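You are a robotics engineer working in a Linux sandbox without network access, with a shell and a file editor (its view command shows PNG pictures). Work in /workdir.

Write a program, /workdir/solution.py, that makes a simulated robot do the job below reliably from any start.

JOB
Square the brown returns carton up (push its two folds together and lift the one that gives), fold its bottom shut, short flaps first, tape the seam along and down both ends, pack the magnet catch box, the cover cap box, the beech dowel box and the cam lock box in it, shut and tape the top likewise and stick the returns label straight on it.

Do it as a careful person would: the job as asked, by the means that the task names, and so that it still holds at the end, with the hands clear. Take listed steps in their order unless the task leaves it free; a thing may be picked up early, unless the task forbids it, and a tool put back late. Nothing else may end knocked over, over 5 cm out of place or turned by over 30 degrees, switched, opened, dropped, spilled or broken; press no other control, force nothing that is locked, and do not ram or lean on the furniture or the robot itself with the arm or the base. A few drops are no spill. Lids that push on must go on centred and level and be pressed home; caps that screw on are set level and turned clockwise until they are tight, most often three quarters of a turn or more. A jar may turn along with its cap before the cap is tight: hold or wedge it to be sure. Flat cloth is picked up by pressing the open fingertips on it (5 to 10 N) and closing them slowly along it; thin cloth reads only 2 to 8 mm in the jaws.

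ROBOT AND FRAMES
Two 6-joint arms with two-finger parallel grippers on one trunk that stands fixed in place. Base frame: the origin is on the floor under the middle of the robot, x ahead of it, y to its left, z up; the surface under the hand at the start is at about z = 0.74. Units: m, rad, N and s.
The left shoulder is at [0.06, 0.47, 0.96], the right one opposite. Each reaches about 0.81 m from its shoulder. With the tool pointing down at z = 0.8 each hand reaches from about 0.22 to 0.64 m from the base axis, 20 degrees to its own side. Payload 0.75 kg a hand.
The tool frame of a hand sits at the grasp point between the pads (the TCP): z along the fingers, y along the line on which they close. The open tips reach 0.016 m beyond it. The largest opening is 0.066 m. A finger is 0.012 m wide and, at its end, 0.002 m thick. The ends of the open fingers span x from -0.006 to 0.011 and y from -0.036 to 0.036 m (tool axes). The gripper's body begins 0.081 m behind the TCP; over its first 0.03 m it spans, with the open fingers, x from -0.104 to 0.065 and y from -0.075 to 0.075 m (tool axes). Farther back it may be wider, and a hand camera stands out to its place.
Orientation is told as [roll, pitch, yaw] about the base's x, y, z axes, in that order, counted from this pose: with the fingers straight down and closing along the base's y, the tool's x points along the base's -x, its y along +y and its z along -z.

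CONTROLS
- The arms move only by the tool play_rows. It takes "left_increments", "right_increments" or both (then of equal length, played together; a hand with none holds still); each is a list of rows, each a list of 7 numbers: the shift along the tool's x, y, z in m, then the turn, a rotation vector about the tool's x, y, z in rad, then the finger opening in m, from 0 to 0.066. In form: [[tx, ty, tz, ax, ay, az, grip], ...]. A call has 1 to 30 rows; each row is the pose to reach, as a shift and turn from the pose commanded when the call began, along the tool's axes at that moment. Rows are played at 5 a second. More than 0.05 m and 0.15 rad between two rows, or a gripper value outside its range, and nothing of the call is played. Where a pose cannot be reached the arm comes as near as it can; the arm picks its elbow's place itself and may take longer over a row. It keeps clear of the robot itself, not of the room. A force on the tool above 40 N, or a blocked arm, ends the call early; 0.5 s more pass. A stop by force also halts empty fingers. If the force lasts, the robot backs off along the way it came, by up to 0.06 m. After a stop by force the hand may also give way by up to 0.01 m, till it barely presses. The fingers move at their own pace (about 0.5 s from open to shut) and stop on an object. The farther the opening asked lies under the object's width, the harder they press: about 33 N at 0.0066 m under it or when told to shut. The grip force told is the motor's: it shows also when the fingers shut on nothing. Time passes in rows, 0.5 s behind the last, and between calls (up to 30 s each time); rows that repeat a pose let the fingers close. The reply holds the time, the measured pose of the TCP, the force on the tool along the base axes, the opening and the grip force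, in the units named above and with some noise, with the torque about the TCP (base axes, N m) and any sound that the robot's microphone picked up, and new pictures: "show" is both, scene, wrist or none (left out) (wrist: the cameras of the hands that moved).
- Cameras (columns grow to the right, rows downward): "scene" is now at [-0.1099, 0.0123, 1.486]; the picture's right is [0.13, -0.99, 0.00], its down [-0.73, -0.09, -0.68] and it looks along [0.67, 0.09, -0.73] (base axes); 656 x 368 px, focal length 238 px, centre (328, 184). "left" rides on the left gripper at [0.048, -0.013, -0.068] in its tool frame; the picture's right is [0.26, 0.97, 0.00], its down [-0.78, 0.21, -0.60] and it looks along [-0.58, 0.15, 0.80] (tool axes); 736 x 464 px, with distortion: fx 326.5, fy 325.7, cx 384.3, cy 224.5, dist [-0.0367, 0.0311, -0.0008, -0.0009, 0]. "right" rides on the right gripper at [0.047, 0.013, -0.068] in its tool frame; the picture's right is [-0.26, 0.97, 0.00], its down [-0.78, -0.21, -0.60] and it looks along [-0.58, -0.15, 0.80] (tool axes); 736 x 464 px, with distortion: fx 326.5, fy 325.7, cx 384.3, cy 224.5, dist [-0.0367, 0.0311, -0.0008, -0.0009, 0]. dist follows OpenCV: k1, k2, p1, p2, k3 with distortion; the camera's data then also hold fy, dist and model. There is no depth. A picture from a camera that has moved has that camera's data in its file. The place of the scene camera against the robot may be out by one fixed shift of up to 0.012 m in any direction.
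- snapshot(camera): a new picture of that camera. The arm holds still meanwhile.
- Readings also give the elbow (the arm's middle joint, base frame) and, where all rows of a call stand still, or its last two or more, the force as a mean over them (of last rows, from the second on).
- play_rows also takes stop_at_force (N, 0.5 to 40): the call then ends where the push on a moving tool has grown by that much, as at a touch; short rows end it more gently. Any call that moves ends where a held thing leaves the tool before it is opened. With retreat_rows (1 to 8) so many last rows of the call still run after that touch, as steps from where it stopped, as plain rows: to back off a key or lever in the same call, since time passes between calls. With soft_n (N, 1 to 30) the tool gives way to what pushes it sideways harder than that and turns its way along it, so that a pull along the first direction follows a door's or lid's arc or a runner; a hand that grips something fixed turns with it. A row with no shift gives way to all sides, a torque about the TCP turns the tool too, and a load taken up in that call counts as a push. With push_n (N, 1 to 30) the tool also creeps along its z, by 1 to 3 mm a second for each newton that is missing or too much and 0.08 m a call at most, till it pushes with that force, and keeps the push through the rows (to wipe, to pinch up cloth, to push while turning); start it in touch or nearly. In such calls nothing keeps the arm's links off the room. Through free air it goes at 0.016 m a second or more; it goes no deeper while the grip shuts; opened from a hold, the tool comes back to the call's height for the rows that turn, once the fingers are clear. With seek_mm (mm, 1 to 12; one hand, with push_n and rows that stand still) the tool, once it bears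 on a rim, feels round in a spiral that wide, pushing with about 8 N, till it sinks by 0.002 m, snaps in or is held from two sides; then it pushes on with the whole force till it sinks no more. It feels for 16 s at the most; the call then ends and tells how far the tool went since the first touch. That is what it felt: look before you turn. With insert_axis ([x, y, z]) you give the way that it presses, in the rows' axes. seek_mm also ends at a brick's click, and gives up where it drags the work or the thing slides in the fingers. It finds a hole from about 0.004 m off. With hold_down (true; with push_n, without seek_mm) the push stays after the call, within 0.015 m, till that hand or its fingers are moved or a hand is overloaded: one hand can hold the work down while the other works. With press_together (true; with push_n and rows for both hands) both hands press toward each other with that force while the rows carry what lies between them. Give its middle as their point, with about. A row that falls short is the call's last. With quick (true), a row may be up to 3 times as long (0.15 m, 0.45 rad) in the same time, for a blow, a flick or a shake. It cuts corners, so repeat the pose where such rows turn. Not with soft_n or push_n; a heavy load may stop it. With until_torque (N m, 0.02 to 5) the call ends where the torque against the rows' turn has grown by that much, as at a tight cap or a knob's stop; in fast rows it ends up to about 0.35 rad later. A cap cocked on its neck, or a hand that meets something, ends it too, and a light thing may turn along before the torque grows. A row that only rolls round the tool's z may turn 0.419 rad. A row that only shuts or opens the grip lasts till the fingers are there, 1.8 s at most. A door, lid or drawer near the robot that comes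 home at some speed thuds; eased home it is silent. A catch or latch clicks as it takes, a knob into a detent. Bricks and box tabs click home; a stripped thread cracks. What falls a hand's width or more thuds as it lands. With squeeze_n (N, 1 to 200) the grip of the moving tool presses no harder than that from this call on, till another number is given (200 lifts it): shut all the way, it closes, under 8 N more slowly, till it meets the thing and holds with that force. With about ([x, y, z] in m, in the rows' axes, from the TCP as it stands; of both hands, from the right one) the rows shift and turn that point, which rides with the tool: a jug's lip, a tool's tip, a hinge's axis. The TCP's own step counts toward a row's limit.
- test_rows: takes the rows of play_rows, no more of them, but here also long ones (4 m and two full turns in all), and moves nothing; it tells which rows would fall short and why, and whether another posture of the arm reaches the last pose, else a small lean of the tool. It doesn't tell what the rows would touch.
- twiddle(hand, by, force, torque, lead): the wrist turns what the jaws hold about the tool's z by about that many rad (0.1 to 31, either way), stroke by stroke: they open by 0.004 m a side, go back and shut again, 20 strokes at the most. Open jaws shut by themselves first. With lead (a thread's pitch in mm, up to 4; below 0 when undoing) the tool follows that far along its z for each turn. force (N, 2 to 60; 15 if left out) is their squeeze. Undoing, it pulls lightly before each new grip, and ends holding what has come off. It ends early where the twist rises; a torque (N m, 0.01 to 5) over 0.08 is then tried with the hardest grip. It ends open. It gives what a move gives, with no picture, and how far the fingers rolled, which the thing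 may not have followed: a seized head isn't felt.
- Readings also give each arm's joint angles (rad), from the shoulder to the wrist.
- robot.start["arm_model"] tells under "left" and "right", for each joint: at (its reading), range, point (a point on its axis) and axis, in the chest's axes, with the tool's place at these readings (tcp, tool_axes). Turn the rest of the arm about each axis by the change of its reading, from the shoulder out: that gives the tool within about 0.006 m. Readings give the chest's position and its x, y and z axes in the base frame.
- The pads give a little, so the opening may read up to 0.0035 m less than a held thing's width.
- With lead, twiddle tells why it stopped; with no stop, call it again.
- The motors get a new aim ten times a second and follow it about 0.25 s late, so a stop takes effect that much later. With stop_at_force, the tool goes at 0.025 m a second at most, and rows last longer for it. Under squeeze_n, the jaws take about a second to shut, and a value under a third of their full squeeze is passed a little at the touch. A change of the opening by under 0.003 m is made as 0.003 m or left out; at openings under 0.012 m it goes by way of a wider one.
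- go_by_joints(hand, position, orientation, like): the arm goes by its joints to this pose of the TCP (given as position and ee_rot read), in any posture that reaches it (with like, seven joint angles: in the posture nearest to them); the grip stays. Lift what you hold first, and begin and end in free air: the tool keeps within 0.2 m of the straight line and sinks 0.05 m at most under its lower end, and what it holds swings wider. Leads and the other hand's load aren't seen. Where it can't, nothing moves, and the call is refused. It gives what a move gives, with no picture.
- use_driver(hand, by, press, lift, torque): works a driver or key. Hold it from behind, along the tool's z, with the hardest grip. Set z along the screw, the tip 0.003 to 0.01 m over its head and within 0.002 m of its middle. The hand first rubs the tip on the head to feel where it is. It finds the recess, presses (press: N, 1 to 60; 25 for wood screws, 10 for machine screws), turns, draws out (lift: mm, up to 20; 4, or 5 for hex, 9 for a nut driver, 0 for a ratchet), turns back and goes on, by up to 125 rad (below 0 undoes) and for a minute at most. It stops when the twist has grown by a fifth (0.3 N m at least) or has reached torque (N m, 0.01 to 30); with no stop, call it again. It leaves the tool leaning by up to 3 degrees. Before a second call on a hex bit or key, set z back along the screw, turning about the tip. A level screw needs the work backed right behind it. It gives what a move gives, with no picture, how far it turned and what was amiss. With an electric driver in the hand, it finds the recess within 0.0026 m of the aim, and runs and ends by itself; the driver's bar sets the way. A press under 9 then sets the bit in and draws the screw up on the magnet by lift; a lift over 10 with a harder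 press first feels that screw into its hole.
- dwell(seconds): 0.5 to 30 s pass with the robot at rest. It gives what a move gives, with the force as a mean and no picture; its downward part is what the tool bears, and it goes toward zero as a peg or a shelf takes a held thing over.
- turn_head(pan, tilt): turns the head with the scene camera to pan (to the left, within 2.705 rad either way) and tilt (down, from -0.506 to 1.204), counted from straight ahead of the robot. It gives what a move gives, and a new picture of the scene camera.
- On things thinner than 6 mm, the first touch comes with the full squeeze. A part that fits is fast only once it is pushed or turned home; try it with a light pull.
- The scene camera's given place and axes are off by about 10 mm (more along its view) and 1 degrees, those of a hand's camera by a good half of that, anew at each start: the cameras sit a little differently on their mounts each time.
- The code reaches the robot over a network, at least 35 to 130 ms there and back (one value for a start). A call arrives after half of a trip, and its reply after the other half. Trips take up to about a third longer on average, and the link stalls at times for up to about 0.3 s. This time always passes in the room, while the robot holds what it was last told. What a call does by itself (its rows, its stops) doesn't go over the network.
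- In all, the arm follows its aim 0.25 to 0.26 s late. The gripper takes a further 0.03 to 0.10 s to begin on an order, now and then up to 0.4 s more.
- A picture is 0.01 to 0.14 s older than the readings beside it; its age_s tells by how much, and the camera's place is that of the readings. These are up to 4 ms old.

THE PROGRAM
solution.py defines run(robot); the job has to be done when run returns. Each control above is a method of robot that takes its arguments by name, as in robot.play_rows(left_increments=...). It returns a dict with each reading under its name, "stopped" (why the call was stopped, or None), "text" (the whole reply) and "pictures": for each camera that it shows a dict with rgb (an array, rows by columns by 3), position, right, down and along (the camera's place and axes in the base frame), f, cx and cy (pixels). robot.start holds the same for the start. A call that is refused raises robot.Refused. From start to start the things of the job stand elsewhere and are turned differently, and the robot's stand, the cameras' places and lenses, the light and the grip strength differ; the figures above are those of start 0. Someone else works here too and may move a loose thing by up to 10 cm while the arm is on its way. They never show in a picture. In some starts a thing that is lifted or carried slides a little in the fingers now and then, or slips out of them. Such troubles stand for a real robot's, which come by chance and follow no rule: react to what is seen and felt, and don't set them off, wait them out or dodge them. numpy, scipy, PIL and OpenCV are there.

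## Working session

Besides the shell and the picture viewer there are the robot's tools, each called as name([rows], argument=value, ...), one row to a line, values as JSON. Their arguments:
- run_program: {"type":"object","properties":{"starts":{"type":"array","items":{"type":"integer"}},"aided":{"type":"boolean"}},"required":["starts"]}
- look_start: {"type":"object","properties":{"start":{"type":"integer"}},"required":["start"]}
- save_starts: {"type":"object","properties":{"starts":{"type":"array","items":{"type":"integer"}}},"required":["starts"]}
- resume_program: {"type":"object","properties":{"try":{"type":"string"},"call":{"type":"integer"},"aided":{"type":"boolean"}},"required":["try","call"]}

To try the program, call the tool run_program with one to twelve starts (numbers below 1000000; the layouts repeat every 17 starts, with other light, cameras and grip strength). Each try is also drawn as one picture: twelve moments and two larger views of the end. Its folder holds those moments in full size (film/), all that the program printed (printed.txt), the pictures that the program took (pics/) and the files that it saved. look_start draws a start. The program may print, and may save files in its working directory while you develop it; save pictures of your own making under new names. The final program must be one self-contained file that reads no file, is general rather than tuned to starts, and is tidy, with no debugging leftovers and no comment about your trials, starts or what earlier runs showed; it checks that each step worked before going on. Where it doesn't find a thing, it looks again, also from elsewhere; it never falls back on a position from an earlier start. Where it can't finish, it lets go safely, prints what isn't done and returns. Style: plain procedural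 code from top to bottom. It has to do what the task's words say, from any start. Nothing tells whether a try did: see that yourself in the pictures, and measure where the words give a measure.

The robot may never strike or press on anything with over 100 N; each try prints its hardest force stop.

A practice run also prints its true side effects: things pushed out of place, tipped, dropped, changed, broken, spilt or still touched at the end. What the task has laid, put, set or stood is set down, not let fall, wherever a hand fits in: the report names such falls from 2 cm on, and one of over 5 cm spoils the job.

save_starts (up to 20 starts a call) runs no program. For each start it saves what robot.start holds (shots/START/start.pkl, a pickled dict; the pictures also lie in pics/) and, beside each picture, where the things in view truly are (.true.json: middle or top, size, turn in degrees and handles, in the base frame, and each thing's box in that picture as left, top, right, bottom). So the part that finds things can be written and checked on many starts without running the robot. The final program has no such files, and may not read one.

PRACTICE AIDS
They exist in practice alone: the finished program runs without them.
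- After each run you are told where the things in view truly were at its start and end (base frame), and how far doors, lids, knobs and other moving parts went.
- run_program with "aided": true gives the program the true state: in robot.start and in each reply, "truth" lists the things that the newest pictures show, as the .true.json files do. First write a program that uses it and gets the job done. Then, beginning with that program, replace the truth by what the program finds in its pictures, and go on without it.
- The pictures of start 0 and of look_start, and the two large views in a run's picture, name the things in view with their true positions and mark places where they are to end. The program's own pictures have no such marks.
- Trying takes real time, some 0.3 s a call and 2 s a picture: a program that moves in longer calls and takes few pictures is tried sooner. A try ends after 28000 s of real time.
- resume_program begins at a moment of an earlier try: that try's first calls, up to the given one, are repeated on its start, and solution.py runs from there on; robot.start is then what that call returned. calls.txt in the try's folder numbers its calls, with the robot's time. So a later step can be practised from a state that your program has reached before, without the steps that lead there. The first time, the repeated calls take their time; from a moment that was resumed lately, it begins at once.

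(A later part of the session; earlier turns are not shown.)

```bash
cd /workdir && cat src/h_pack.py src/i_label.py
```

```text
# ---------------------------------------------------------------- packing

# A box's frame lies under its middle, with x along its length. On its top is a white sticker with a coloured count.
BOX, STICKER, BOARD = vec(0.072, 0.048, 0.036), vec(0.0284, 0.0151), vec(0.2, 0.19, 0.009)
BOX_LOW, BOX_HIGH = BOX * (-0.5, -0.5, 0), BOX * (0.5, 0.5, 1)
BOX_GRIP = fingers((0, 0, BOX[2] - 0.012), 0, 18)
BOX_INKS = {"magnet catch box": (0.8, -0.33, -0.47), "cover cap box": (-0.7, 0.0, 0.7),
            "beech dowel box": (-0.5, 0.8, -0.3), "cam lock box": (0.6, 0.2, -0.8)}
FLOOR = 0.007

# The boxes lie two by two about the carton's middle, where the short flaps can swing down past them.
SLOTS = [(-1, -1), (1, -1), (-1, 1), (1, 1)]


def spot_board(view):
    """The pose of the board under the boxes, or None."""
    blue = hue(view) < 0.2
    parts = [(~blue, within(BOARD / 2 - 0.003)), (blue, within(BOARD / 2 + 0.004, 0.016)), (~blue, within(BOARD / 2 - 0.02, 0.017))]
    (score, board), = spot(view, parts, (0.45, 0.22), 0.3, TABLE + BOARD[2], 0.004, range(-90, 90, 3))
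    log("    board %.2f" % score, fmt(board[:2, 3], 1, 3), round(yaw_of(board)), (true("returns board") or {}).get("centre"), (true("returns board") or {}).get("yaw"))  #D
    return board if score > 0.8 else None


def board_blocks(board):
    return [block(board, (-0.1, -0.1, -BOARD[2]), (0.1, 0.1, 0))]


def note_board(board):
    JOB.board, JOB.blocks["board"] = board, board_blocks(board)


def find_board():
    for _ in range(3):
        view = look()
        board = spot_board(view)
        if board is not None:
            note_board(board)
            return view
        park(LEFT, RIGHT)
    raise Trouble("the board with the boxes is not to be seen")


def sight_board(view):
    """Fits the board's outline, and notes its pose where that fits well."""
    fits = [fit_rigid(view, hue(view), JOB.board @ spin(Z, turn), rectangle(-BOARD[:2] / 2, BOARD[:2] / 2),
                      (0.02, 0.02, 0.002, 0.003, 0.003, 0.1), 0.02, 0.15) for turn in (0, 90)]
    board, share = max(fits, key=lambda each: each[1])
    log("    board fit %.2f" % share, fmt(board[:3, 3], 1, 3), round(yaw_of(board)))  #D
    if share > 0.6:
        note_board(on_table(*board[:2, 3], yaw_of(board)) @ shift(z=BOARD[2]))


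def plan_board_drag(move_by):
    """The left hand's fingertips on the board, in the lane between the boxes."""
    boxes = [each for name in BOX_INKS for each in JOB.blocks.get(name, [])]
    stances = [fingers((0, 0, 0), heading, 3) for heading in range(-90, 270, 90)]
    stances = [T for T in stances if distance(put(JOB.board @ T, finger_points(0.05)), boxes) > 0.002]
    return best_plan(LEFT, [dragging_way(JOB.board, pose(move_by) @ JOB.board, T) for T in stances], obstacles(*BOX_INKS))


def drag_board(move_by):
    score, plan, posture = plan_board_drag(move_by)
    log("   board drag", fmt(move_by, 1000, 0), round(score, 2))  #D
    if score <= 0:
        raise Trouble("the left arm finds no way to move the board")
    LEFT.grip = 0.05
    swing(LEFT, raised(plan[0], 0.02), posture)
    drag([LEFT], [plan], 10)
    find_board()


def sight_box(view, box, sizes=(0.01, 0.01, 0.005, 0.004, 0.004, 0.2), reach=0.007, least=0.6):
    """Fits the sticker of a box. Gives the box's pose, or None."""
    top, share = fit_rigid(view, -hue(view), box @ shift(z=BOX[2]), rectangle(-STICKER, STICKER), sizes, reach, 0.1)
    log("    box", fmt(twist_of(inverse(box) @ top @ shift(z=-BOX[2])), 1000), "%.2f" % share)  #D
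    return top @ shift(z=-BOX[2]) if share > least else None


def ink_of(view, box):
    """The colour of the count on a box's sticker, against that of the name, which is black and takes more ink."""
    reach = STICKER * (0.8, 0.78)
    pixels = project(view, put(box, corners((*-reach, BOX[2]), (*reach, BOX[2]), 40)[::40])).reshape(40, 40, 2)
    colours = np.stack([np.nan_to_num(sample(view.rgb[..., k], pixels)) for k in range(3)], axis=-1)
    taken = np.percentile(colours, 80, axis=(0, 1)) - colours
    lines = [(half * (half.max(axis=-1, keepdims=True) > 15)).sum(axis=(0, 1)) + 1 for half in (taken[:, :19], taken[:, 21:])]
    count, name = sorted(lines, key=sum)
    log("     lines", count.round(), name.round())  #D
    return unit(name / name.sum() - count / count.sum() + 1e-9)


def boxes_in(view, centre, height):
    """The boxes that show with their tops at about a height."""
    tone = hue(view)
    parts = [((tone > 0.12) & (tone < 0.62), within(STICKER)), (tone > 0.7, within(STICKER + 0.001, 0.006))]
    boxes = [sight_box(view, top @ shift(z=-BOX[2]), (0.01, 0.01, 0.008, 0.03, 0.03, 0.2), 0.004, 0.8)
             for score, top in spot(view, parts, centre, 0.22, height, 0.002, range(-90, 90, 6), 6) if score > 0.6]
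    return [box for box in boxes if box is not None]


def apart(A, B):
    return np.linalg.norm((A - B)[:2, 3])


def in_carton(box):
    return "carton" in JOB.blocks and np.all(np.abs(put(inverse(JOB.stand), box[:3, 3])[:2]) < (LENGTH / 2, WIDTH / 2))


def survey_boxes(wanted, place):
    """Finds the boxes that are not yet packed, at least the wanted ones, and tells them apart by print and last place."""
    names, seen = [name for name in BOX_INKS if name not in JOB.packed], []
    for attempt in range(7):
        centre = (place, JOB.board[:3, 3])[attempt % 2][:2]
        view = look_at(LEFT, vec(*centre, TABLE + 0.04), 0.36, attempt)
        if view is None:
            continue
        sight_board(view)
        for box in boxes_in(view, centre, TABLE + BOX[2] + 0.008):
            log("    ink", fmt(ink_of(view, box), 1, 2), fmt(box[:3, 3], 1, 3))  #D
            same = [inks for other, inks in seen if apart(box, other) < 0.03]
            if not in_carton(box):
                seen = [each for each in seen if apart(box, each[0]) >= 0.03] + [(box, sum(same, [ink_of(view, box)]))]
        fits = [[np.mean(inks, axis=0) @ unit(BOX_INKS[name]) + (name in JOB.boxes and apart(box, JOB.boxes[name]) < 0.012)
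                 for box, inks in seen] for name in names]
        found = {names[row]: seen[column][0] for row, column in zip(*linear_sum_assignment(fits, maximize=True))}
        if len(found) == len(names) or (attempt > 2 and all(name in found for name in wanted)):
            for name, box in found.items():
                JOB.boxes[name], JOB.blocks[name] = box, [block(box, BOX_LOW, BOX_HIGH)]
            return
    raise Trouble("a box is not to be seen")


def way_into(stand, slot, tilt):
    """A box's poses from above the flaps to against a long wall, and down along it.

    It pushes the carton a little way, so that it is sure to lie against the wall: the two rows only just fit.
    """
    along, across = slot
    x, tilt = 0.033 * along, -along * tilt
    stops = [(0, 0.015, 0.195, 25), (0, 0.024, 0.11, 15), (0.3 * x, 0.028, 0.058, tilt), (x, 0.032, 0.054, tilt),
             (x, 0.046, 0.054, tilt), (x, 0.0455, 0.03, tilt), (x, 0.0455, FLOOR + 0.002, tilt)]
    return [stand @ shift(x, across * y, z) @ spin(Y, tilted) @ spin(Z, 90 * across) for x, y, z, tilted in stops]


def plan_packing(stand, slot, hold=BOX_GRIP):
    return best_plan(LEFT, [[box @ hold for box in way_into(stand, slot, tilt)] for tilt in (8, 6, 11, 4)], FURNITURE)


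def box_in_hand(hold):
    """The tool's pose in the frame of the box that it holds."""
    view = look(LEFT)
    if abs(LEFT.width - BOX[1]) > 0.005:
        raise Lost("the box is not between the fingers")
    tool = view.camera @ inverse(eye_in_tool(LEFT))
    box = sight_box(view, tool @ inverse(hold), (0.01, 0.002, 0.005, 0.02, 0.15, 0.03))
    return hold if box is None else inverse(box) @ tool


def spread_carton(stand):
    """The blocks of the carton as it stands for packing."""
    return carton_blocks(carton_at(stand, UPRIGHT), 0, np.array([(SPREAD, SPREAD, 0, 0), (90, 90, 90, 90)]))


def plan_picking(name, stand):
    """The way down to a box. The fingers may come a little askew, since they square the box as they shut."""
    plans = [[JOB.boxes[name] @ spin(Z, turn + twist) @ raised(BOX_GRIP, z) for z in (0.07, 0.03, 0)]
             for twist in (0, 5, -5, 9, -9) for turn in (0, 180)]
    return best_plan(LEFT, plans, obstacles("carton") + spread_carton(stand), 0.4)


def pick_box(name, just_seen):
    """Glare may hide the sticker from close by; a box that was just seen twice in one place is then taken there."""
    score, plan, posture = plan_picking(name, JOB.stand)
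    log("   picking", name, round(score, 2))  #D
    if score <= 0:
        raise Trouble(f"the left arm finds no way to the {name}")
    LEFT.grip = OPEN
    swing(LEFT, plan[0], posture)
    *stops, hold = (inverse(JOB.boxes[name]) @ T for T in plan)
    close_in(LEFT, JOB.boxes[name], hold, lambda view, box: either(sight_box(view, box), box if just_seen else None), stops)
    set_grip(LEFT, 0.0, squeeze_n=18)
    del JOB.blocks[name]
    LEFT.held, LEFT.load = put(inverse(BOX_GRIP), corners(BOX_LOW, BOX_HIGH)), (0.08, np.zeros(3))
    move(LEFT, raised(LEFT.goal, 0.06))
    return box_in_hand(BOX_GRIP)


def put_box(slot, hold):
    """Lowers the held box into its slot."""
    see_carton()
    score, plan, posture = plan_packing(JOB.stand, slot)
    log("   packing", round(score, 2))  #D
    if score <= 0:
        raise Trouble("the left arm finds no way into the carton")
    boxes = [T @ inverse(BOX_GRIP) for T in plan]
    swing(LEFT, plan[0], posture)
    move(LEFT, plan[1], boxes[2] @ hold, speed=0.08)
    for farther in (0.0, 0.005, 0.01):
        hold, wall = box_in_hand(hold), pose(farther * slot[1] * JOB.stand[:3, 1])
        move(LEFT, boxes[3] @ hold, speed=0.04)
        settle(LEFT)
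        move(LEFT, wall @ boxes[4] @ hold, speed=0.02)
        peek("wall")  #D
        move(LEFT, *[wall @ boxes[5] @ hold] * 2, speed=0.03)
        if (LEFT.pose @ inverse(box_in_hand(hold)) - boxes[5])[2, 3] < 0.007:
            break
        move(LEFT, boxes[3] @ hold, speed=0.04)
    else:
        raise Trouble("a box does not go down into the carton")
    move(LEFT, wall @ boxes[6] @ hold, speed=0.03)
    set_grip(LEFT, BOX[1] + 0.004)
    empty_hand(LEFT)
    move(LEFT, wall @ plan[5], plan[3], speed=0.05)
    move(LEFT, *plan[2::-1])


def pack_box(name, slot):
    steady = False
    for _ in range(6):
        try:
            put_box(slot, pick_box(name, steady))
            JOB.packed.append(name)
            return
        except Lost as why:
            log("   LOST", why)  #D
            before = JOB.boxes[name][:3, 3]
            place = LEFT.pose[:3, 3] if len(LEFT.held) else before
            empty_hand(LEFT)
            survey_boxes([name], place)
            steady = np.linalg.norm(JOB.boxes[name][:3, 3] - before) < 0.005
    raise Trouble(f"the {name} cannot be held")


def plan_closing_up(stand, side):
    """The merit, plan, posture and arm for open fingers to push the two boxes at one end toward the middle."""
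    end = stand @ spin(Z, 90 - 90 * side)
    stops = ((0.066, 0.2), (0.066, 0.12), (0.069, 0.052), (0.075, 0.036), (0.059, 0.036))
    plans = [[end @ fingers((x, 0, z), 0, *stance) for x, z in stops] for stance in ((25, 0), (22, 180))]
    return max(((*best_plan(arm, plans, FURNITURE), arm) for arm in ARMS), key=lambda each: each[0])


def close_up_boxes():
    """Pushes the boxes together, so that the short flaps can swing down past them."""
    for side in (1, -1):
        see_carton()
        score, plan, posture, arm = plan_closing_up(JOB.stand, side)
        log("   closing up", arm.name, round(score, 2))  #D
        if score <= 0:
            raise Trouble("the arms find no way into the carton")
        park(RIGHT if arm is LEFT else LEFT)
        arm.grip = OPEN
        swing(arm, plan[0], posture)
        move(arm, *plan[1:3], speed=0.08)
        settle(arm)
        move(arm, *plan[3:], plan[-1], speed=0.02)
        peek("closed", arm)  #D
        move(arm, *plan[2::-1], speed=0.1)
        park(arm)


# ---------------------------------------------------------------- the label

# The label's frame lies at its middle, with x from the end that hangs over the feeder's edge to the other end.
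LABEL, LABEL_HEIGHT = vec(0.057, 0.038), 0.075
FEEDER_LOW, FEEDER_HIGH = vec(-0.034, -0.06, -LABEL_HEIGHT), vec(0.086, 0.06, 0)


def spot_label(view, centre, half):
    """Likely poses of the label, to a centimetre, by its white paper on the dark feeder."""
    light = whiteness(view)
    level = 0.55 * np.percentile(light, 97)
    parts = [(light > level, within(LABEL - 0.003)), (light < level, within(LABEL + 0.002, 0.012)),
             (view.rgb.max(axis=-1) < 0.8 * level + 16, lambda u, v: within(LABEL + 0.002, 0.016)(u, v) & (u > -0.02))]
    found = spot(view, parts, centre, half, TABLE + LABEL_HEIGHT, 0.003, range(-75, 76, 3), 3)
    log("    label spot", [round(float(f[0]), 2) for f in found])  #D
    return [label for score, label in found if score > 0.75]


def sight_label(view, label, sizes=(0.01, 0.01, 0.002, 0.003, 0.003, 0.1), least=0.6):
    found, share = fit_rigid(view, whiteness(view), label, rectangle(-LABEL, LABEL), sizes, 0.006, 20)
    log("    label", fmt(twist_of(inverse(label) @ found), 1000), "%.2f" % share)  #D
    return found if share > least else None


def find_label():
    JOB.label = find(RIGHT, "label", spot_label, sight_label, 0 * X, JOB.label)
    JOB.blocks["feeder"] = [block(JOB.label, FEEDER_LOW, FEEDER_HIGH)]


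# The fingertips pinch the label this far from its middle. Held so, it hangs down from them at about this angle.
PINCH, DROOP = vec(0.013 - LABEL[0], 0, 0), 41


def pinch(label, roll, height=0.0):
    """The hand at the end of a label that lies with its far edge where it belongs, the end lifted by a height."""
    span = LABEL[0] - PINCH[0]
    return label @ fingers(PINCH + (span - math.sqrt(span ** 2 - height ** 2), 0, height), 0, 62, roll)


def label_place():
    """The label's place, lengthwise on the near long flap."""
    return rim() @ shift(0.005, 0.03, TOP + 0.001)


def plan_laying(roll):
    return merit(RIGHT, [raised(pinch(label_place(), roll, 0.065), 0.03), pinch(label_place(), roll)], obstacles("carton"))


def take_label():
    """Pinches the end that hangs over the feeder's edge, and peels the label off."""
    def way(roll):
        hold = pinch(JOB.label, roll)
        return [JOB.label @ shift(-0.04, 0, 0.012) @ inverse(JOB.label) @ hold, hold, pinch(JOB.label, roll, 0.075)]

    rolls = sorted((90, -90), key=lambda roll: -min(plan_laying(roll)[0], merit(RIGHT, way(roll), obstacles("feeder"))[0]))
    plan, posture = choose(RIGHT, [way(rolls[0])], obstacles("feeder"), "the label")
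    JOB.label_roll, RIGHT.grip = rolls[0], 0.024
    swing(RIGHT, plan[0], posture)
    move(RIGHT, blend(*plan[:2], 0.5), plan[1], speed=0.04)
    settle(RIGHT)
    set_grip(RIGHT, 0.0)
    move(RIGHT, *(pinch(JOB.label, rolls[0], height) for height in (0.02, 0.05, 0.075)), speed=0.03)
    move(RIGHT, raised(RIGHT.goal, 0.06), speed=0.06)


def dab(arm, place, force):
    move(arm, raised(place, 0.006), speed=0.06)
    move(arm, *[place] * 3, push=-force * Z)
    move(arm, raised(place, 0.008), push=0 * Z)


def plan_dabs(arm, label, places):
    """The fingertips side by side over the first of some places along the label, and then on each of them."""
    stops = [(places[0], 0, 0.09)] + [(x, 0, 0) for x in places]
    return choose(arm, [[label @ fingers(stop, 90 + 90 * arm.side, lean, roll) @ shift(-0.006 * math.cos(math.radians(roll)))
                         for stop in stops] for lean in (12, 20, 30) for roll in (180, 0, 168, 192)],
                  obstacles("carton"), "the label")


def lay_label():
    """Sets the label's far edge down and lowers the rest. The left hand holds it while the right one lets go."""
    see_carton()
    label, roll = label_place(), JOB.label_roll
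    hanging = JOB.label @ pose(PINCH + (0.024, 0, 0.065)) @ spin(Y, DROOP) @ pose(-PINCH)
    RIGHT.held = put(inverse(pinch(JOB.label, roll, 0.065)) @ hanging, corners((*-LABEL, -0.005), (*LABEL, 0.005)))
    score, posture = plan_laying(roll)
    log("   laying", round(score, 2))  #D
    if score <= 0:
        raise Trouble("the right arm finds no way to lay the label")
    swing(RIGHT, raised(pinch(label, roll, 0.065), 0.03), posture)
    move(RIGHT, raised(pinch(label, roll, 0.065), 0.012), speed=0.04)
    settle(RIGHT)
    plan, posture = plan_dabs(LEFT, label, (0.045, 0.03, 0.015))
    LEFT.grip = 0.04
    swing(LEFT, plan[0], posture)
    peek("hover"); peek("hover", LEFT)  #D
    move(RIGHT, *(pinch(label, roll, height) for height in (0.065, 0.055, 0.045, 0.035, 0.025, 0.015, 0.008)), speed=0.03)
    peek("laid"); peek("laid", LEFT); log(true("returns label"))  #D
    empty_hand(RIGHT)
    for place in plan[1:]:
        dab(LEFT, place, 5)
    move(LEFT, *[plan[-1]] * 4, push=-8 * Z)
    set_grip(RIGHT, 0.008)
    peek("opened", LEFT)  #D
    move(RIGHT, pose(-0.03 * label[:3, 0]) @ RIGHT.goal, speed=0.02)
    peek("left", LEFT); log(true("returns label"))  #D
    move(RIGHT, pose(0.05 * Z - 0.02 * label[:3, 0]) @ RIGHT.goal)
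    let_up()
    park(LEFT)


def press_label():
    """Presses the label down all along, from where it sticks to its loose end."""
    plan, posture = plan_dabs(RIGHT, label_place(), np.linspace(0.052, -0.052, 11))
    RIGHT.grip = 0.04
    swing(RIGHT, plan[0], posture)
    peek("before", RIGHT); log(true("returns label"))  #D
    for place in plan[1:]:
        dab(RIGHT, place, 5)
    move(RIGHT, raised(RIGHT.goal, 0.1))
    peek("done", RIGHT); log(true("returns label"))  #D
    park(RIGHT)
    peek("done")  #D
```

```bash
cd /workdir && cat src/b_see.py; cat dev/sm dev/lg dev/build.py
```

```text
# ---------------------------------------------------------------- pictures

def camera_pose(picture):
    left, _, right = np.linalg.svd(np.column_stack([picture["right"], picture["down"], picture["along"]]))
    return pose(picture["position"], left @ right)


def view_of(picture, camera):
    lens = np.array([[picture["f"], 0, picture["cx"]], [0, picture.get("fy", picture["f"]), picture["cy"]], [0, 0, 1.0]])
    return SimpleNamespace(rgb=np.asarray(picture["rgb"], np.float32), camera=camera, lens=lens,
                           distortion=np.array(picture.get("dist", np.zeros(5)), float))


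def eye_in_tool(arm, error=None):
    return arm.mount @ nudge((arm.error if error is None else error)[9:])


def look(arm=None):
    """A new picture of the arm's hand camera, or of the scene camera."""
    name = arm.name if arm else "scene"
    picture = JOB.robot.snapshot(camera=name)["pictures"][name]
    if arm is None:
        view = view_of(picture, camera_pose(picture) @ JOB.head_error)
    else:
        read = postures_as_read(arm, camera_pose(picture) @ inverse(arm.mount))
        view = view_of(picture, tool_at(arm, read) @ eye_in_tool(arm))
        view.q = read
    keep(view, name)  #D
    return view


def postures_as_read(arm, T):
    """The readings at which the motors tell pose T."""
    return posture_near(arm, pose(arm.error[6:9]) @ T, arm.q - arm.error[:6]) + arm.error[:6]


def project(view, points, camera=None):
    seen = put(inverse(view.camera if camera is None else camera), points)
    x, y = (seen[..., k] / np.maximum(seen[..., 2], 0.01) for k in (0, 1))
    k1, k2, p1, p2 = view.distortion[:4]
    r = np.minimum(x * x + y * y, 4.0)
    bulge = 1 + k1 * r + k2 * r * r
    flat = np.stack([x * bulge + 2 * p1 * x * y + p2 * (r + 2 * x * x), y * bulge + p1 * (r + 2 * y * y) + 2 * p2 * x * y], -1)
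    return flat * np.diag(view.lens)[:2] + view.lens[:2, 2]


def sample(image, pixels):
    """The image's values at the pixels, not a number outside it."""
    return map_coordinates(image, [pixels[..., 1], pixels[..., 0]], order=1, cval=np.nan)


def from_above(view, image, centre, half, height, step):
    """The image as seen from above on a level plane: rows run along x and columns along y. Also gives the places."""
    along = [centre[k] + np.arange(-half[k], half[k] + step / 2, step) for k in (0, 1)]
    places = np.stack([*np.meshgrid(*along, indexing="ij"), np.full((len(along[0]), len(along[1])), height)], -1)
    return sample(image, project(view, places)).astype(np.float32), places


def aiming(arm, eye, target, heading):
    """The tool's pose at which its camera looks from the eye at the target, with the picture's top toward a heading."""
    along = unit(np.subtract(target, eye))
    right = unit(np.cross(along, spin(Z, heading)[:3, 0]))
    return pose(eye, np.column_stack([right, np.cross(along, right), along])) @ inverse(eye_in_tool(arm))


def warmth(view):
    """Red less blue: high on card, negative on the blue table, near zero on the grey robot."""
    smooth = cv2.GaussianBlur(view.rgb, (0, 0), 0.7)
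    return smooth[..., 0] - smooth[..., 2]


def hue(view):
    """The same as a ratio, which shade does not change: about 1 on card and 0 on the table."""
    smooth = cv2.GaussianBlur(view.rgb, (0, 0), 0.7)
    ratio = np.log((smooth[..., 0] + 12) / (smooth[..., 2] + 12))
    blue = ratio[(ratio < -0.12) & (smooth[..., 2] > 50)]
    return (ratio - (np.median(blue) if blue.size > 500 else -0.35)) / 0.95


def whiteness(view):
    return cv2.GaussianBlur(view.rgb, (0, 0), 0.7).min(axis=-1)


def outline(segments, spacing):
    """Points along the segments, and a point a little farther on for each."""
    points, ahead = [], []
    for start, end in np.asarray(segments, float):
        run = np.linspace(start, end, max(2, int(np.linalg.norm(end - start) / spacing)))
        points.append(run)
        ahead.append(run + 0.001 * unit(end - start))
    return np.concatenate(points), np.concatenate(ahead)


def normals_at(pixels, pixels_ahead):
    """Outward normals of an outline that runs anticlockwise as the camera sees it."""
    tangent = pixels_ahead - pixels
    tangent /= np.linalg.norm(tangent, axis=1, keepdims=True) + 1e-9
    return np.column_stack([-tangent[:, 1], tangent[:, 0]])


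# ---------------------------------------------------------------- the flat carton, and calibration on it

# The flat carton's frame lies under the middle of its lower long wall, with x along the folds and y to the left.
FLAT_MIDDLE = vec(0.0, -0.075, 0.012)
FLAT_EDGES = [((-0.1265, -0.050, 0.014), (-0.1265, -0.250, 0.014)), ((0.1265, -0.250, 0.014), (0.1265, -0.050, 0.014)),
              ((-0.1253, 0.100, 0.0077), (-0.1253, -0.040, 0.0126)), ((0.1253, -0.040, 0.0126), (0.1253, 0.100, 0.0077)),
              ((0.120, 0.1025, 0.0076), (0.055, 0.1025, 0.0076)), ((-0.055, 0.1025, 0.0076), (-0.120, 0.1025, 0.0076)),
              ((-0.120, -0.2524, 0.013), (-0.055, -0.2524, 0.013)), ((0.055, -0.2524, 0.013), (0.120, -0.2524, 0.013))]


def spot_flat_carton(view):
    """The flat carton's pose to a few millimetres, or None."""
    step = 0.004
    tone, places = from_above(view, hue(view), (0.44, -0.08), (0.34, 0.46), TABLE + 0.01, step)
    vote = np.nan_to_num((tone > 0.7) * 1.0 - (tone < 0.25)).astype(np.float32)
    grid = np.stack(np.meshgrid(*[np.arange(-60, 61) * step] * 2, indexing="ij"), -1)
    best = (0.0, None)
    for yaw in range(-60, 61, 2):
        beyond = np.max(np.abs(grid @ spin(Z, yaw)[:2, :2]) - (0.126, 0.178), axis=-1)
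        inner, rim = (beyond < 0) & (beyond > -0.03), (beyond > 0) & (beyond < 0.012)
        kernel = 0.3 * (beyond < 0) / np.sum(beyond < 0) + 0.3 * inner / inner.sum() - 0.4 * rim / rim.sum()
        score = cv2.filter2D(vote, -1, kernel.astype(np.float32), borderType=cv2.BORDER_CONSTANT)
        if score.max() > best[0]:
            x, y, _ = places[np.unravel_index(score.argmax(), score.shape)]
            best = (score.max(), on_table(x, y, yaw) @ shift(y=-FLAT_MIDDLE[1]))
    log("flat score", round(float(best[0]), 2))  #D
    return best[1] if best[0] > 0.6 else None


def card_edges(view, pixels, normals, reach, gap):
    """For each pixel the nearest way along its normal to where lit card ends and, within the gap, the table begins."""
    ways = np.arange(-reach - 3, reach + gap, 0.5)
    rays = pixels[:, None] + normals[:, None] * ways[:, None]
    warm, tone = sample(view.warmth, rays), sample(view.hue, rays)
    inside, count = 6, len(ways) - 6 - int(2 * gap)
    level = 0.45 * warm[:, :count]
    here, beyond = warm[:, inside:inside + count], warm[:, inside + 1:inside + 1 + count]
    table = np.lib.stride_tricks.sliding_window_view(tone < 0.25, int(2 * gap), axis=1).any(-1)[:, inside:inside + count]
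    crossing = (here > level) & (beyond <= level) & (tone[:, :count] > 0.7) & (level > 12) & table
    with np.errstate(divide="ignore", invalid="ignore"):
        found = np.where(crossing, ways[inside:inside + count] + 0.5 * (here - level) / (here - beyond), np.inf)
    return found[np.arange(len(found)), np.abs(found).argmin(axis=1)]


def sight_flat_carton(view, flat, reach):
    """Fits the flat carton's outline. Gives the camera's pose in the carton's frame and its weights, or None."""
    view.warmth, view.hue = warmth(view), hue(view)
    points, ahead = outline(FLAT_EDGES, 0.005)
    camera = inverse(flat) @ view.camera
    gap = max(4.0, 0.012 * view.lens[0, 0] / np.linalg.norm(camera[:3, 3] - FLAT_MIDDLE))
    for search in (reach, reach, reach / 2, reach / 4, 5, 3, 3):
        pixels = project(view, points, camera)
        normals = normals_at(pixels, project(view, ahead, camera))
        ways = card_edges(view, pixels, normals, search, gap)
        good = np.isfinite(ways)
        if good.sum() < 50:
            return None

        def misfit(twist):
            moved = project(view, points[good], camera @ nudge(twist)) - pixels[good]
            return np.sum(moved * normals[good], axis=1) - ways[good]

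        change, weights = solve(misfit, np.repeat((0.03, 0.15), 3), search / 7)
        left_over = np.median(np.abs(misfit(change)))
        camera = camera @ nudge(change)
    log("   sight", good.sum(), left_over.round(2))  #D
    if left_over > 0.5:
        return None
    spread = np.linalg.inv(weights) * 0.6 ** 2 + np.diag(np.repeat((0.0004, 0.0008), 3) ** 2)
    return camera, np.linalg.cholesky(np.linalg.inv(spread)).T


# Ahead, to the arm's own side, above the table, and the heading of the picture's top.
CALIBRATION_EYES = [(-0.10, 0.16, 0.30, 150), (0.04, 0.22, 0.27, 90), (0.10, 0.10, 0.30, 30), (-0.02, 0.04, 0.36, -20),
                    (-0.14, 0.00, 0.27, -100), (-0.08, 0.14, 0.36, -150), (-0.16, 0.02, 0.28, 170),
                    (0.00, 0.10, 0.28, 110), (-0.06, 0.26, 0.26, -60), (-0.12, 0.20, 0.33, 40)]
ERROR_SIZES = np.r_[np.radians([0.6, 0.3, 0.3, 1.5, 2.0, 1.5]), [0.003] * 3, [0.006] * 3, np.radians([0.5] * 3)]


def fit_errors(sights, head_sight, head, flat):
    """Sets both arms' errors and the scene camera's from the sights. Gives the carton's pose and each sight's misfit."""
    def unpack(x):
        return {"left": x[:15], "right": x[15:30]}, nudge(x[30:36]), flat @ shift(x[36], x[37]) @ nudge((0, 0, 0, 0, 0, x[38]))

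    def misfits(x):
        errors, head_error, carton = unpack(x)
        cameras = [tool_at(arm, q, errors[arm.name]) @ eye_in_tool(arm, errors[arm.name]) for arm, q, _ in sights]
        seen = [sight for _, _, sight in sights] + [head_sight]
        return np.array([weights @ twist_of(inverse(carton @ found) @ camera)
                         for camera, (found, weights) in zip(cameras + [head @ head_error], seen)])

    sizes = np.r_[ERROR_SIZES, ERROR_SIZES, [0.01] * 3, [0.015] * 3, 0.1, 0.1, 0.5]
    x = solve(lambda x: misfits(x).ravel(), sizes, 15.0, rounds=3)[0]
    errors, JOB.head_error, carton = unpack(x)
    for arm in ARMS:
        arm.error = errors[arm.name]
        arm.pose, arm.goal = tool_at(arm, arm.q), tool_at(arm, arm.aim)
    return carton, np.linalg.norm(misfits(x), axis=1)[:-1]


def find_flat_carton():
    """Looks with the scene camera. Gives the view, the carton's pose and the sight of it."""
    for _ in range(3):
        view = look()
        flat = spot_flat_carton(view)
        sight = None if flat is None else sight_flat_carton(view, flat, 8)
        if sight:
            return view, flat, sight
        JOB.robot.dwell(seconds=1.0)
    raise Trouble("the flat carton is not to be seen")


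def calibrate():
    """Finds the arms' and cameras' errors from views of the flat carton, and with them the carton's pose."""
    for _ in range(3):
        JOB.head_error = np.eye(4)
        before, flat, head_sight = find_flat_carton()
        middle, sights = put(flat, FLAT_MIDDLE), []
        for arm in ARMS:
            for ahead, aside, up, heading in CALIBRATION_EYES:
                eye = middle + vec(ahead, aside * arm.side, up)
                for _ in range(4):
                    room, posture = best_posture(arm, [aiming(arm, eye, middle, heading * arm.side)])
                    if room > 0.15:
                        swing(arm, tool_at(arm, posture), posture)
                        view = look(arm)
                        sight = sight_flat_carton(view, flat, 44)
                        sights += [(arm, view.q, sight)] if sight else []
                        break
                    eye[:2] += 0.05 * unit(arm.shoulder[:2] - eye[:2])
            park(arm)
        after = sight_flat_carton(look(), flat, 8)
        if not after or np.linalg.norm(put(inverse(after[0]), FLAT_MIDDLE) - put(inverse(head_sight[0]), FLAT_MIDDLE)) > 0.006:
            continue
        carton, misfit = fit_errors(sights, head_sight, before.camera, flat)
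        log("misfit", misfit.round(1))  #D
        sights = [sight for sight, size in zip(sights, misfit) if size < 8]
        if all(sum(sight[0] is arm for sight in sights) >= 5 for arm in ARMS):
            JOB.flat = fit_errors(sights, head_sight, before.camera, flat)[0] if len(sights) < len(misfit) else carton
            return
    raise Trouble("the cameras could not be calibrated on the flat carton")


def measure_table(view):
    """Notes how far ahead the table begins to show, and where the white instruction card stands on it."""
    def first_row(image, middle, share):
        rows, places = from_above(view, image.astype(np.float32), (middle, 0.0), (0.15, 0.35), TABLE, 0.005)
        return places[np.argmax(np.nan_to_num(rows).mean(axis=1) > share), 0, 0]

    light = whiteness(view)
    JOB.edge = first_row(hue(view) < 0.2, 0.35, 0.2)
    card = np.clip(first_row(light > 0.6 * np.percentile(light, 99), 0.8, 0.22) - 0.04, 0.67, 0.77)
    log("   edge", JOB.edge, "card", card)  #D
    JOB.blocks["card"] = [block(np.eye(4), (card, -0.35, 0.0), (1.1, 0.35, 1.05))]


def begin(robot):
    JOB.robot, JOB.head_error = robot, np.eye(4)
    take(robot.start)
    for arm in ARMS:
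        rest_where_it_is(arm)
        arm.mount = inverse(arm.pose) @ camera_pose(robot.start["pictures"][arm.name])
    take(robot.turn_head(pan=0.0, tilt=0.95))
    park(LEFT, RIGHT)
    measure_table(look())

#!/bin/bash
# sm run: steps reached and troubles of every start
for d in /workdir/runs/$1_start*; do echo "## $(basename $d): $(grep '^== ' $d/log.txt | tail -1 | cut -c4-50)"; awk '/^== /{s=$2} /TROUBLE|LOST|FAILED|WRONG/{print "  " s ":" $0}' $d/log.txt | sed 's/ (the readings are from after.*//; s/  */ /g' | cut -c1-${2:-170}; done
#!/bin/bash
# lg run [from-step] [width]
sed -n "/^== ${2:-.}/,\$p" /workdir/runs/$1*/log.txt | cut -c1-${3:-150}
"""build.py exp.py [-r ck.pkl] [-f first] [-l last]: dev build;  build.py --final: the clean program"""
import argparse,glob,pickle,base64,zlib,re
a=argparse.ArgumentParser();a.add_argument('exp',nargs='?');a.add_argument('-r');a.add_argument('-f');a.add_argument('-l');a.add_argument('-c',type=int);a.add_argument('--final',action='store_true');a.add_argument('-o',default='/workdir/solution.py')
a=a.parse_args()
parts=[f for f in sorted(glob.glob('/workdir/src/?_*.py'))]
s=''.join(open(f).read() for f in parts)
if a.final:
    s=''.join(l for l in s.splitlines(True) if not l.rstrip().endswith('#D'))
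    s=re.sub(r'\n{4,}','\n\n\n',s).rstrip()+'\n'
else:
    ck=''
    if a.r:
        d=pickle.load(open(a.r,'rb'));d.pop('view',0);d.pop('pic',0);d.setdefault('calls',a.c);d.setdefault('name','');b=pickle.dumps(d);ck=base64.b64encode(zlib.compress(b)).decode();print('resume',a.r.split('/')[-2],'call',pickle.loads(b)['calls'])
    s+=open('/workdir/src/dev_tools.py').read()+'RESUME, FIRST, LAST = %r, %r, %r\n'%(ck,a.f,a.l)
    s+=open(a.exp).read() if a.exp else 'def run(robot): dev_run(robot, [s for s, _ in STEPS])\n'
compile(s,'solution.py','exec');open(a.o,'w').write(s)
```

```bash
cd /workdir && cat dev/g1.py dev/lib.py; cat dev/dry.py; cat dev/fake.py | head -150
```

```text
exec(open('/workdir/dev/lib.py').read())
ims=[]
for f in sys.argv[1:]:
    v=load(glob.glob(f)[0]); im=v.rgb.astype('uint8').copy()
    tool=v.camera@inverse(eye_in_tool(RIGHT))
    g0=tool@inverse(JOB.hold)
    g1=sight_gun(v,g0,(0.006, 0.0015, 0.006, 0.015, 0.12, 0.015),0.008,0.35)
    for g,c in ((g0,(0,255,0)),(g1,(255,255,0))):
        if g is None: continue
        for body in GUN_BODIES+(cylinder(0*X,ROLLER,0.025),):
            for a,b in silhouette(v,g,body):
                p=project(v,put(g,[a,b])); cv2.line(im,tuple(p[0].round().astype(int)),tuple(p[1].round().astype(int)),c,1)
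    ims.append(im)
while len(ims)%2: ims.append(ims[0]*0)
cv2.imwrite('/workdir/dev/v.png',np.vstack([np.hstack(ims[k:k+2]) for k in range(0,len(ims),2)])[...,::-1])
"""exec this to get the program's functions offline"""
import glob,pickle,sys
exec(''.join(open(f).read() for f in sorted(glob.glob('/workdir/src/?_*.py')))+open('/workdir/src/dev_tools.py').read())
DEV.log=sys.stdout
def load(f,state=True):
    d=pickle.load(open(f,'rb'))
    if state:
        for a,x in zip(ARMS,d['arms']): vars(a).update(x)
        vars(JOB).update(d['job']);DEV.truth=d.get('truth',[])
    if 'view' in d:
        v=SimpleNamespace(**d['view']);v.rgb=v.rgb.astype('float32');return v
exec(open('/workdir/dev/layout.py').read())
exec(open('/workdir/dev/fake.py').read())
import io
verbose='-v' in sys.argv
for s in [int(a) for a in sys.argv[1:] if a!='-v']:
    t=layout(s);JOB.packed=[];JOB.heard='';b=t['returns board'];JOB.board=on_table(*b['centre'][:2],b['yaw'])@shift(z=0.009)
    for a in ARMS: a.grip=a.width=OPEN
    JOB.robot=SimpleNamespace(dwell=lambda **k:None)
    JOB.blocks.pop('carton',None)
    DEV.log=open('/workdir/dev/dry_%d.txt'%s,'w');CLOCK[0]=0;t0=time.time();res='ok'
    for step,what in STEPS[1:]:
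        step=globals()[step.__name__]
        log('==',what,'t=%.0f cpu %.0f'%(CLOCK[0],time.time()-t0))
        try: step()
        except (Trouble,AssertionError) as e:
            res='FAIL %s: %s'%(what,e);log(res);break
    print(s,res,'t=%.0f cpu %.0f'%(CLOCK[0],time.time()-t0),flush=True)
"""A kinematic stand-in for the robot: arms go where they are aimed."""
import time
CLOCK=[0.0]
def fake_send(arms,tracks,**o):
    CLOCK[0]+=0.2*len(tracks[0])+0.6
    for a,t in zip(arms,tracks): a.sent=t[-1]; a.q=a.aim; a.pose=tool_at(a,a.q); a.width=a.grip
send=fake_send
def go_by_joints(arm,q): pass
def peek(*a): pass
def take(r): pass
def look(arm=None): return None
JOB.robot=SimpleNamespace(dwell=lambda **k:None)
def see_carton(loose=1,others=()): note_carton(JOB.stand,JOB.roll); return 0.0
def see_gun_in_hand(): pass
def see_flat(near=None): return JOB.flat if near is None else near
_drag=drag_flat
def drag_flat(flat,goal): _drag(flat,goal); JOB.flat=goal
def sight_gun(view,gun,*a,**k): return gun
def sight_box(view,box,*a,**k): return box
def sight_label(view,l,*a,**k): return l
def box_in_hand(hold): return hold
def heard(s): return True
def survey_boxes(names,place):
    if names: assert look_at_ok(LEFT,vec(*place[:2],TABLE+0.04),0.36),'no survey view'
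def look_at_ok(arm,target,d):
    global look
    look=lambda arm=None:1
    r=look_at(arm,target,d)
    look=lambda arm=None:None
    return r
def find_label(): assert look_at_ok(RIGHT,JOB.label[:3,3],0.3),'no label view'
def find_gun():
    assert look_at_ok(RIGHT,put(JOB.gun,GUN_MIDDLE-0.04*X),0.3),'no gun view'
def look_round():
    survey_boxes(['x'],JOB.board[:2,3]);park(LEFT);find_label();find_gun();park(RIGHT)
def feel(*legs): pass
def between_tips(): 
    v=put(LEFT.pose,TIP*Z)-put(RIGHT.pose,TIP*Z)
    return v*(1-0.05*(v[2]<-0.045))
def find_board(): return SimpleNamespace(rgb=np.tile(vec(50,70,120).astype('float32'),(368,656,1)),camera=load('/workdir/runs/074_start3/v023s_look_round.pkl',False).camera,lens=np.array([[238,0,328],[0,238,184],[0,0,1.]]),distortion=np.zeros(5))
_db=drag_board
def drag_board(m):
    _db(m);note_board(pose(m)@JOB.board)
    for n in JOB.boxes:
        if n in JOB.blocks: JOB.boxes[n]=pose(m)@JOB.boxes[n];JOB.blocks[n]=[block(JOB.boxes[n],BOX_LOW,BOX_HIGH)]
```

```bash
cd /workdir && grep -v "^    [0-9]* [lr] p" runs/076_start3/log.txt | sed -n '/^== turn_on_side/,$p' | cut -c1-170 | head -40; grep -n "gun \[" runs/076_start*/log.txt | cut -c1-150
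```

```text
== turn_on_side call 273 t=453 real 611
   ready turn the carton -0.50
   PLACE turn the carton 0.50 (0.385 -0.060 100)
   places slide the carton 1.0
    route 2 -0.002 [0.1   0.017]
  v063s_turn_on_side t=462 K[0.385 -0.050 0.866] x[-0.68 0.73 0.00] z[-0.00 0.00 -1.00] phi=88.2 bb=90 fb=90 lb=92
    carton r180 (0.387 -0.049 133.1) skew -1.8 flaps [90 90 90 90] share 0.81 ERR [2.6 1.2] 0.2 skew -1.8
  v064s_turn_on_side t=472 K[0.387 -0.061 0.866] x[-0.22 0.98 -0.00] z[0.00 -0.00 -1.00] phi=88.2 bb=90 fb=90 lb=92
    carton r180 (0.390 -0.061 102.7) skew -2.0 flaps [90 89 90 90] share 0.88 ERR [2.8 0.6] 0.1 skew -1.8
   ready turn the carton 0.21
   PLACE turn the carton 0.48 (0.370 -0.100 86)
   places turn the carton 0.96
    route 2 -0.002 [0.013 0.017]
    route 3 -0.002 [0.012 0.019]
  v065s_turn_on_side t=496 K[0.387 -0.061 0.866] x[-0.22 0.98 -0.00] z[0.00 -0.00 -1.00] phi=88.2 bb=90 fb=90 lb=92
    carton r180 (0.390 -0.061 102.4) skew -1.5 flaps [90 89 90 90] share 0.88 ERR [2.9 0.1] -0.2 skew -1.8
  v066s_turn_on_side t=508 K[0.378 -0.102 0.818] x[0.04 1.00 -0.00] z[-1.00 0.04 0.00] phi=88.2 bb=90 fb=90 lb=91
    carton r270 (0.380 -0.102 88.1) skew -1.7 flaps [-0 -3 -0 -1] share 0.74 ERR [2.2 0.2] 0.3 skew -1.8
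    carton r180 (0.333 -0.098 87.8) skew 1.5 flaps [90 89 90 90] share 0.68 ERR [-44.7 4.0] 0.1 skew -1.8
== turn_upright call 294 t=508 real 686
   ready turn the carton 0.00
   PLACE turn the carton 0.50 (0.370 -0.080 86)
   places slide the carton 0.72
    route 3 -0.002 [ 0.017 -0.028]
    route 3 -0.001 [0.019 0.017]
  v067s_turn_upright t=533 K[0.370 -0.102 0.823] x[0.05 1.00 0.00] z[-0.99 0.05 -0.09] phi=88.2 bb=90 bt=5 fb=90 ft=40 lb=91
    carton r270 (0.373 -0.102 87.0) skew -1.6 flaps [-0 -3 -0 -2] share 0.57 ERR [3.4 0.1] -0.0 skew -1.8
   TROUBLE the carton has been moved
    !! None left hand out of reach, approached as far as the arm can: row 3 (row 3: the arm can't take that pose from this posture; short by 0.006 m and 0.017 rad)
FAILED <run_path>.Trouble: a pose is out of reach ['line 2331, in persist', 'line 2320, in back_off', 'line 815, in park', 'line 804, in swing', 'line 348, in follow', 'l
runs/076_start0/log.txt:128:    gun [-2.0 -2.9 -1.1 -2.0 -1.3 3.9] 0.93
runs/076_start14/log.txt:147:    gun [-3.1 0.5 3.3 -4.2 -4.8 29.2] 0.92
runs/076_start14/log.txt:551:    gun [0.5 0.1 -0.0 -3.1 4.3 -0.7] 0.84
runs/076_start14/log.txt:557:    gun [1.9 -0.3 2.3 -17.9 4.1 -12.3] 0.68
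runs/076_start14/log.txt:568:    gun [-5.2 4.1 -8.0 95.6 74.6 16.9] 0.56
runs/076_start3/log.txt:127:    gun [-2.4 -2.5 0.4 -1.6 -2.2 4.9] 0.92
runs/076_start3/log.txt:361:    gun [-0.1 0.5 0.1 0.7 0.5 -2.2] 0.84
runs/076_start3/log.txt:368:    gun [0.6 -0.8 2.0 -40.6 38.7 -10.9] 0.64
runs/076_start3/log.txt:379:    gun [1.7 -0.5 1.0 37.1 33.4 1.7] 0.53
runs/076_start8/log.txt:136:    gun [-0.8 -0.4 0.8 -4.6 -5.4 10.3] 0.89
runs/076_start8/log.txt:547:    gun [-1.3 -1.2 0.9 0.8 -3.6 -1.3] 0.87
runs/076_start8/log.txt:553:    gun [-3.8 0.4 -2.2 18.0 10.3 0.0] 0.53
runs/076_start8/log.txt:564:    gun [1.5 -0.8 1.4 -13.3 53.4 -4.1] 0.53
```

```bash
cd /workdir && for s in 3 8 14; do grep -B1 "gun \[" runs/076_start$s/log.txt | grep "v0" | tail -2 | awk -v s=$s '{print "runs/076_start" s "/" $1 ".pkl"}'; done > /tmp/gl.txt; cat /tmp/gl.txt; sed -i 's/(0.006, 0.0015, 0.006, 0.015, 0.12, 0.015)/(0.004, 0.0004, 0.002, 0.002, 0.08, 0.002)/' dev/g1.py && python3 dev/g1.py $(cat /tmp/gl.txt)
```

```text
runs/076_start3/v054r_tape_seam.pkl
runs/076_start3/v056r_tape_seam.pkl
runs/076_start8/v071r_tape_seam.pkl
runs/076_start8/v073r_tape_seam.pkl
runs/076_start14/v068r_tape_seam.pkl
runs/076_start14/v070r_tape_seam.pkl
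    gun [2.3 -1.2 3.9 -3.0 24.5 -10.1] 0.60
    gun [0.9 -0.2 -0.0 0.9 24.5 0.5] 0.44
    gun [-3.9 0.3 -1.9 1.6 6.6 -1.8] 0.54
    gun [1.5 -0.7 1.2 -2.3 57.0 -3.3] 0.54
    gun [1.8 0.0 1.7 -4.3 10.6 -8.0] 0.66
    gun [0.3 -0.1 0.2 -1.2 10.4 -4.1] 0.50
```

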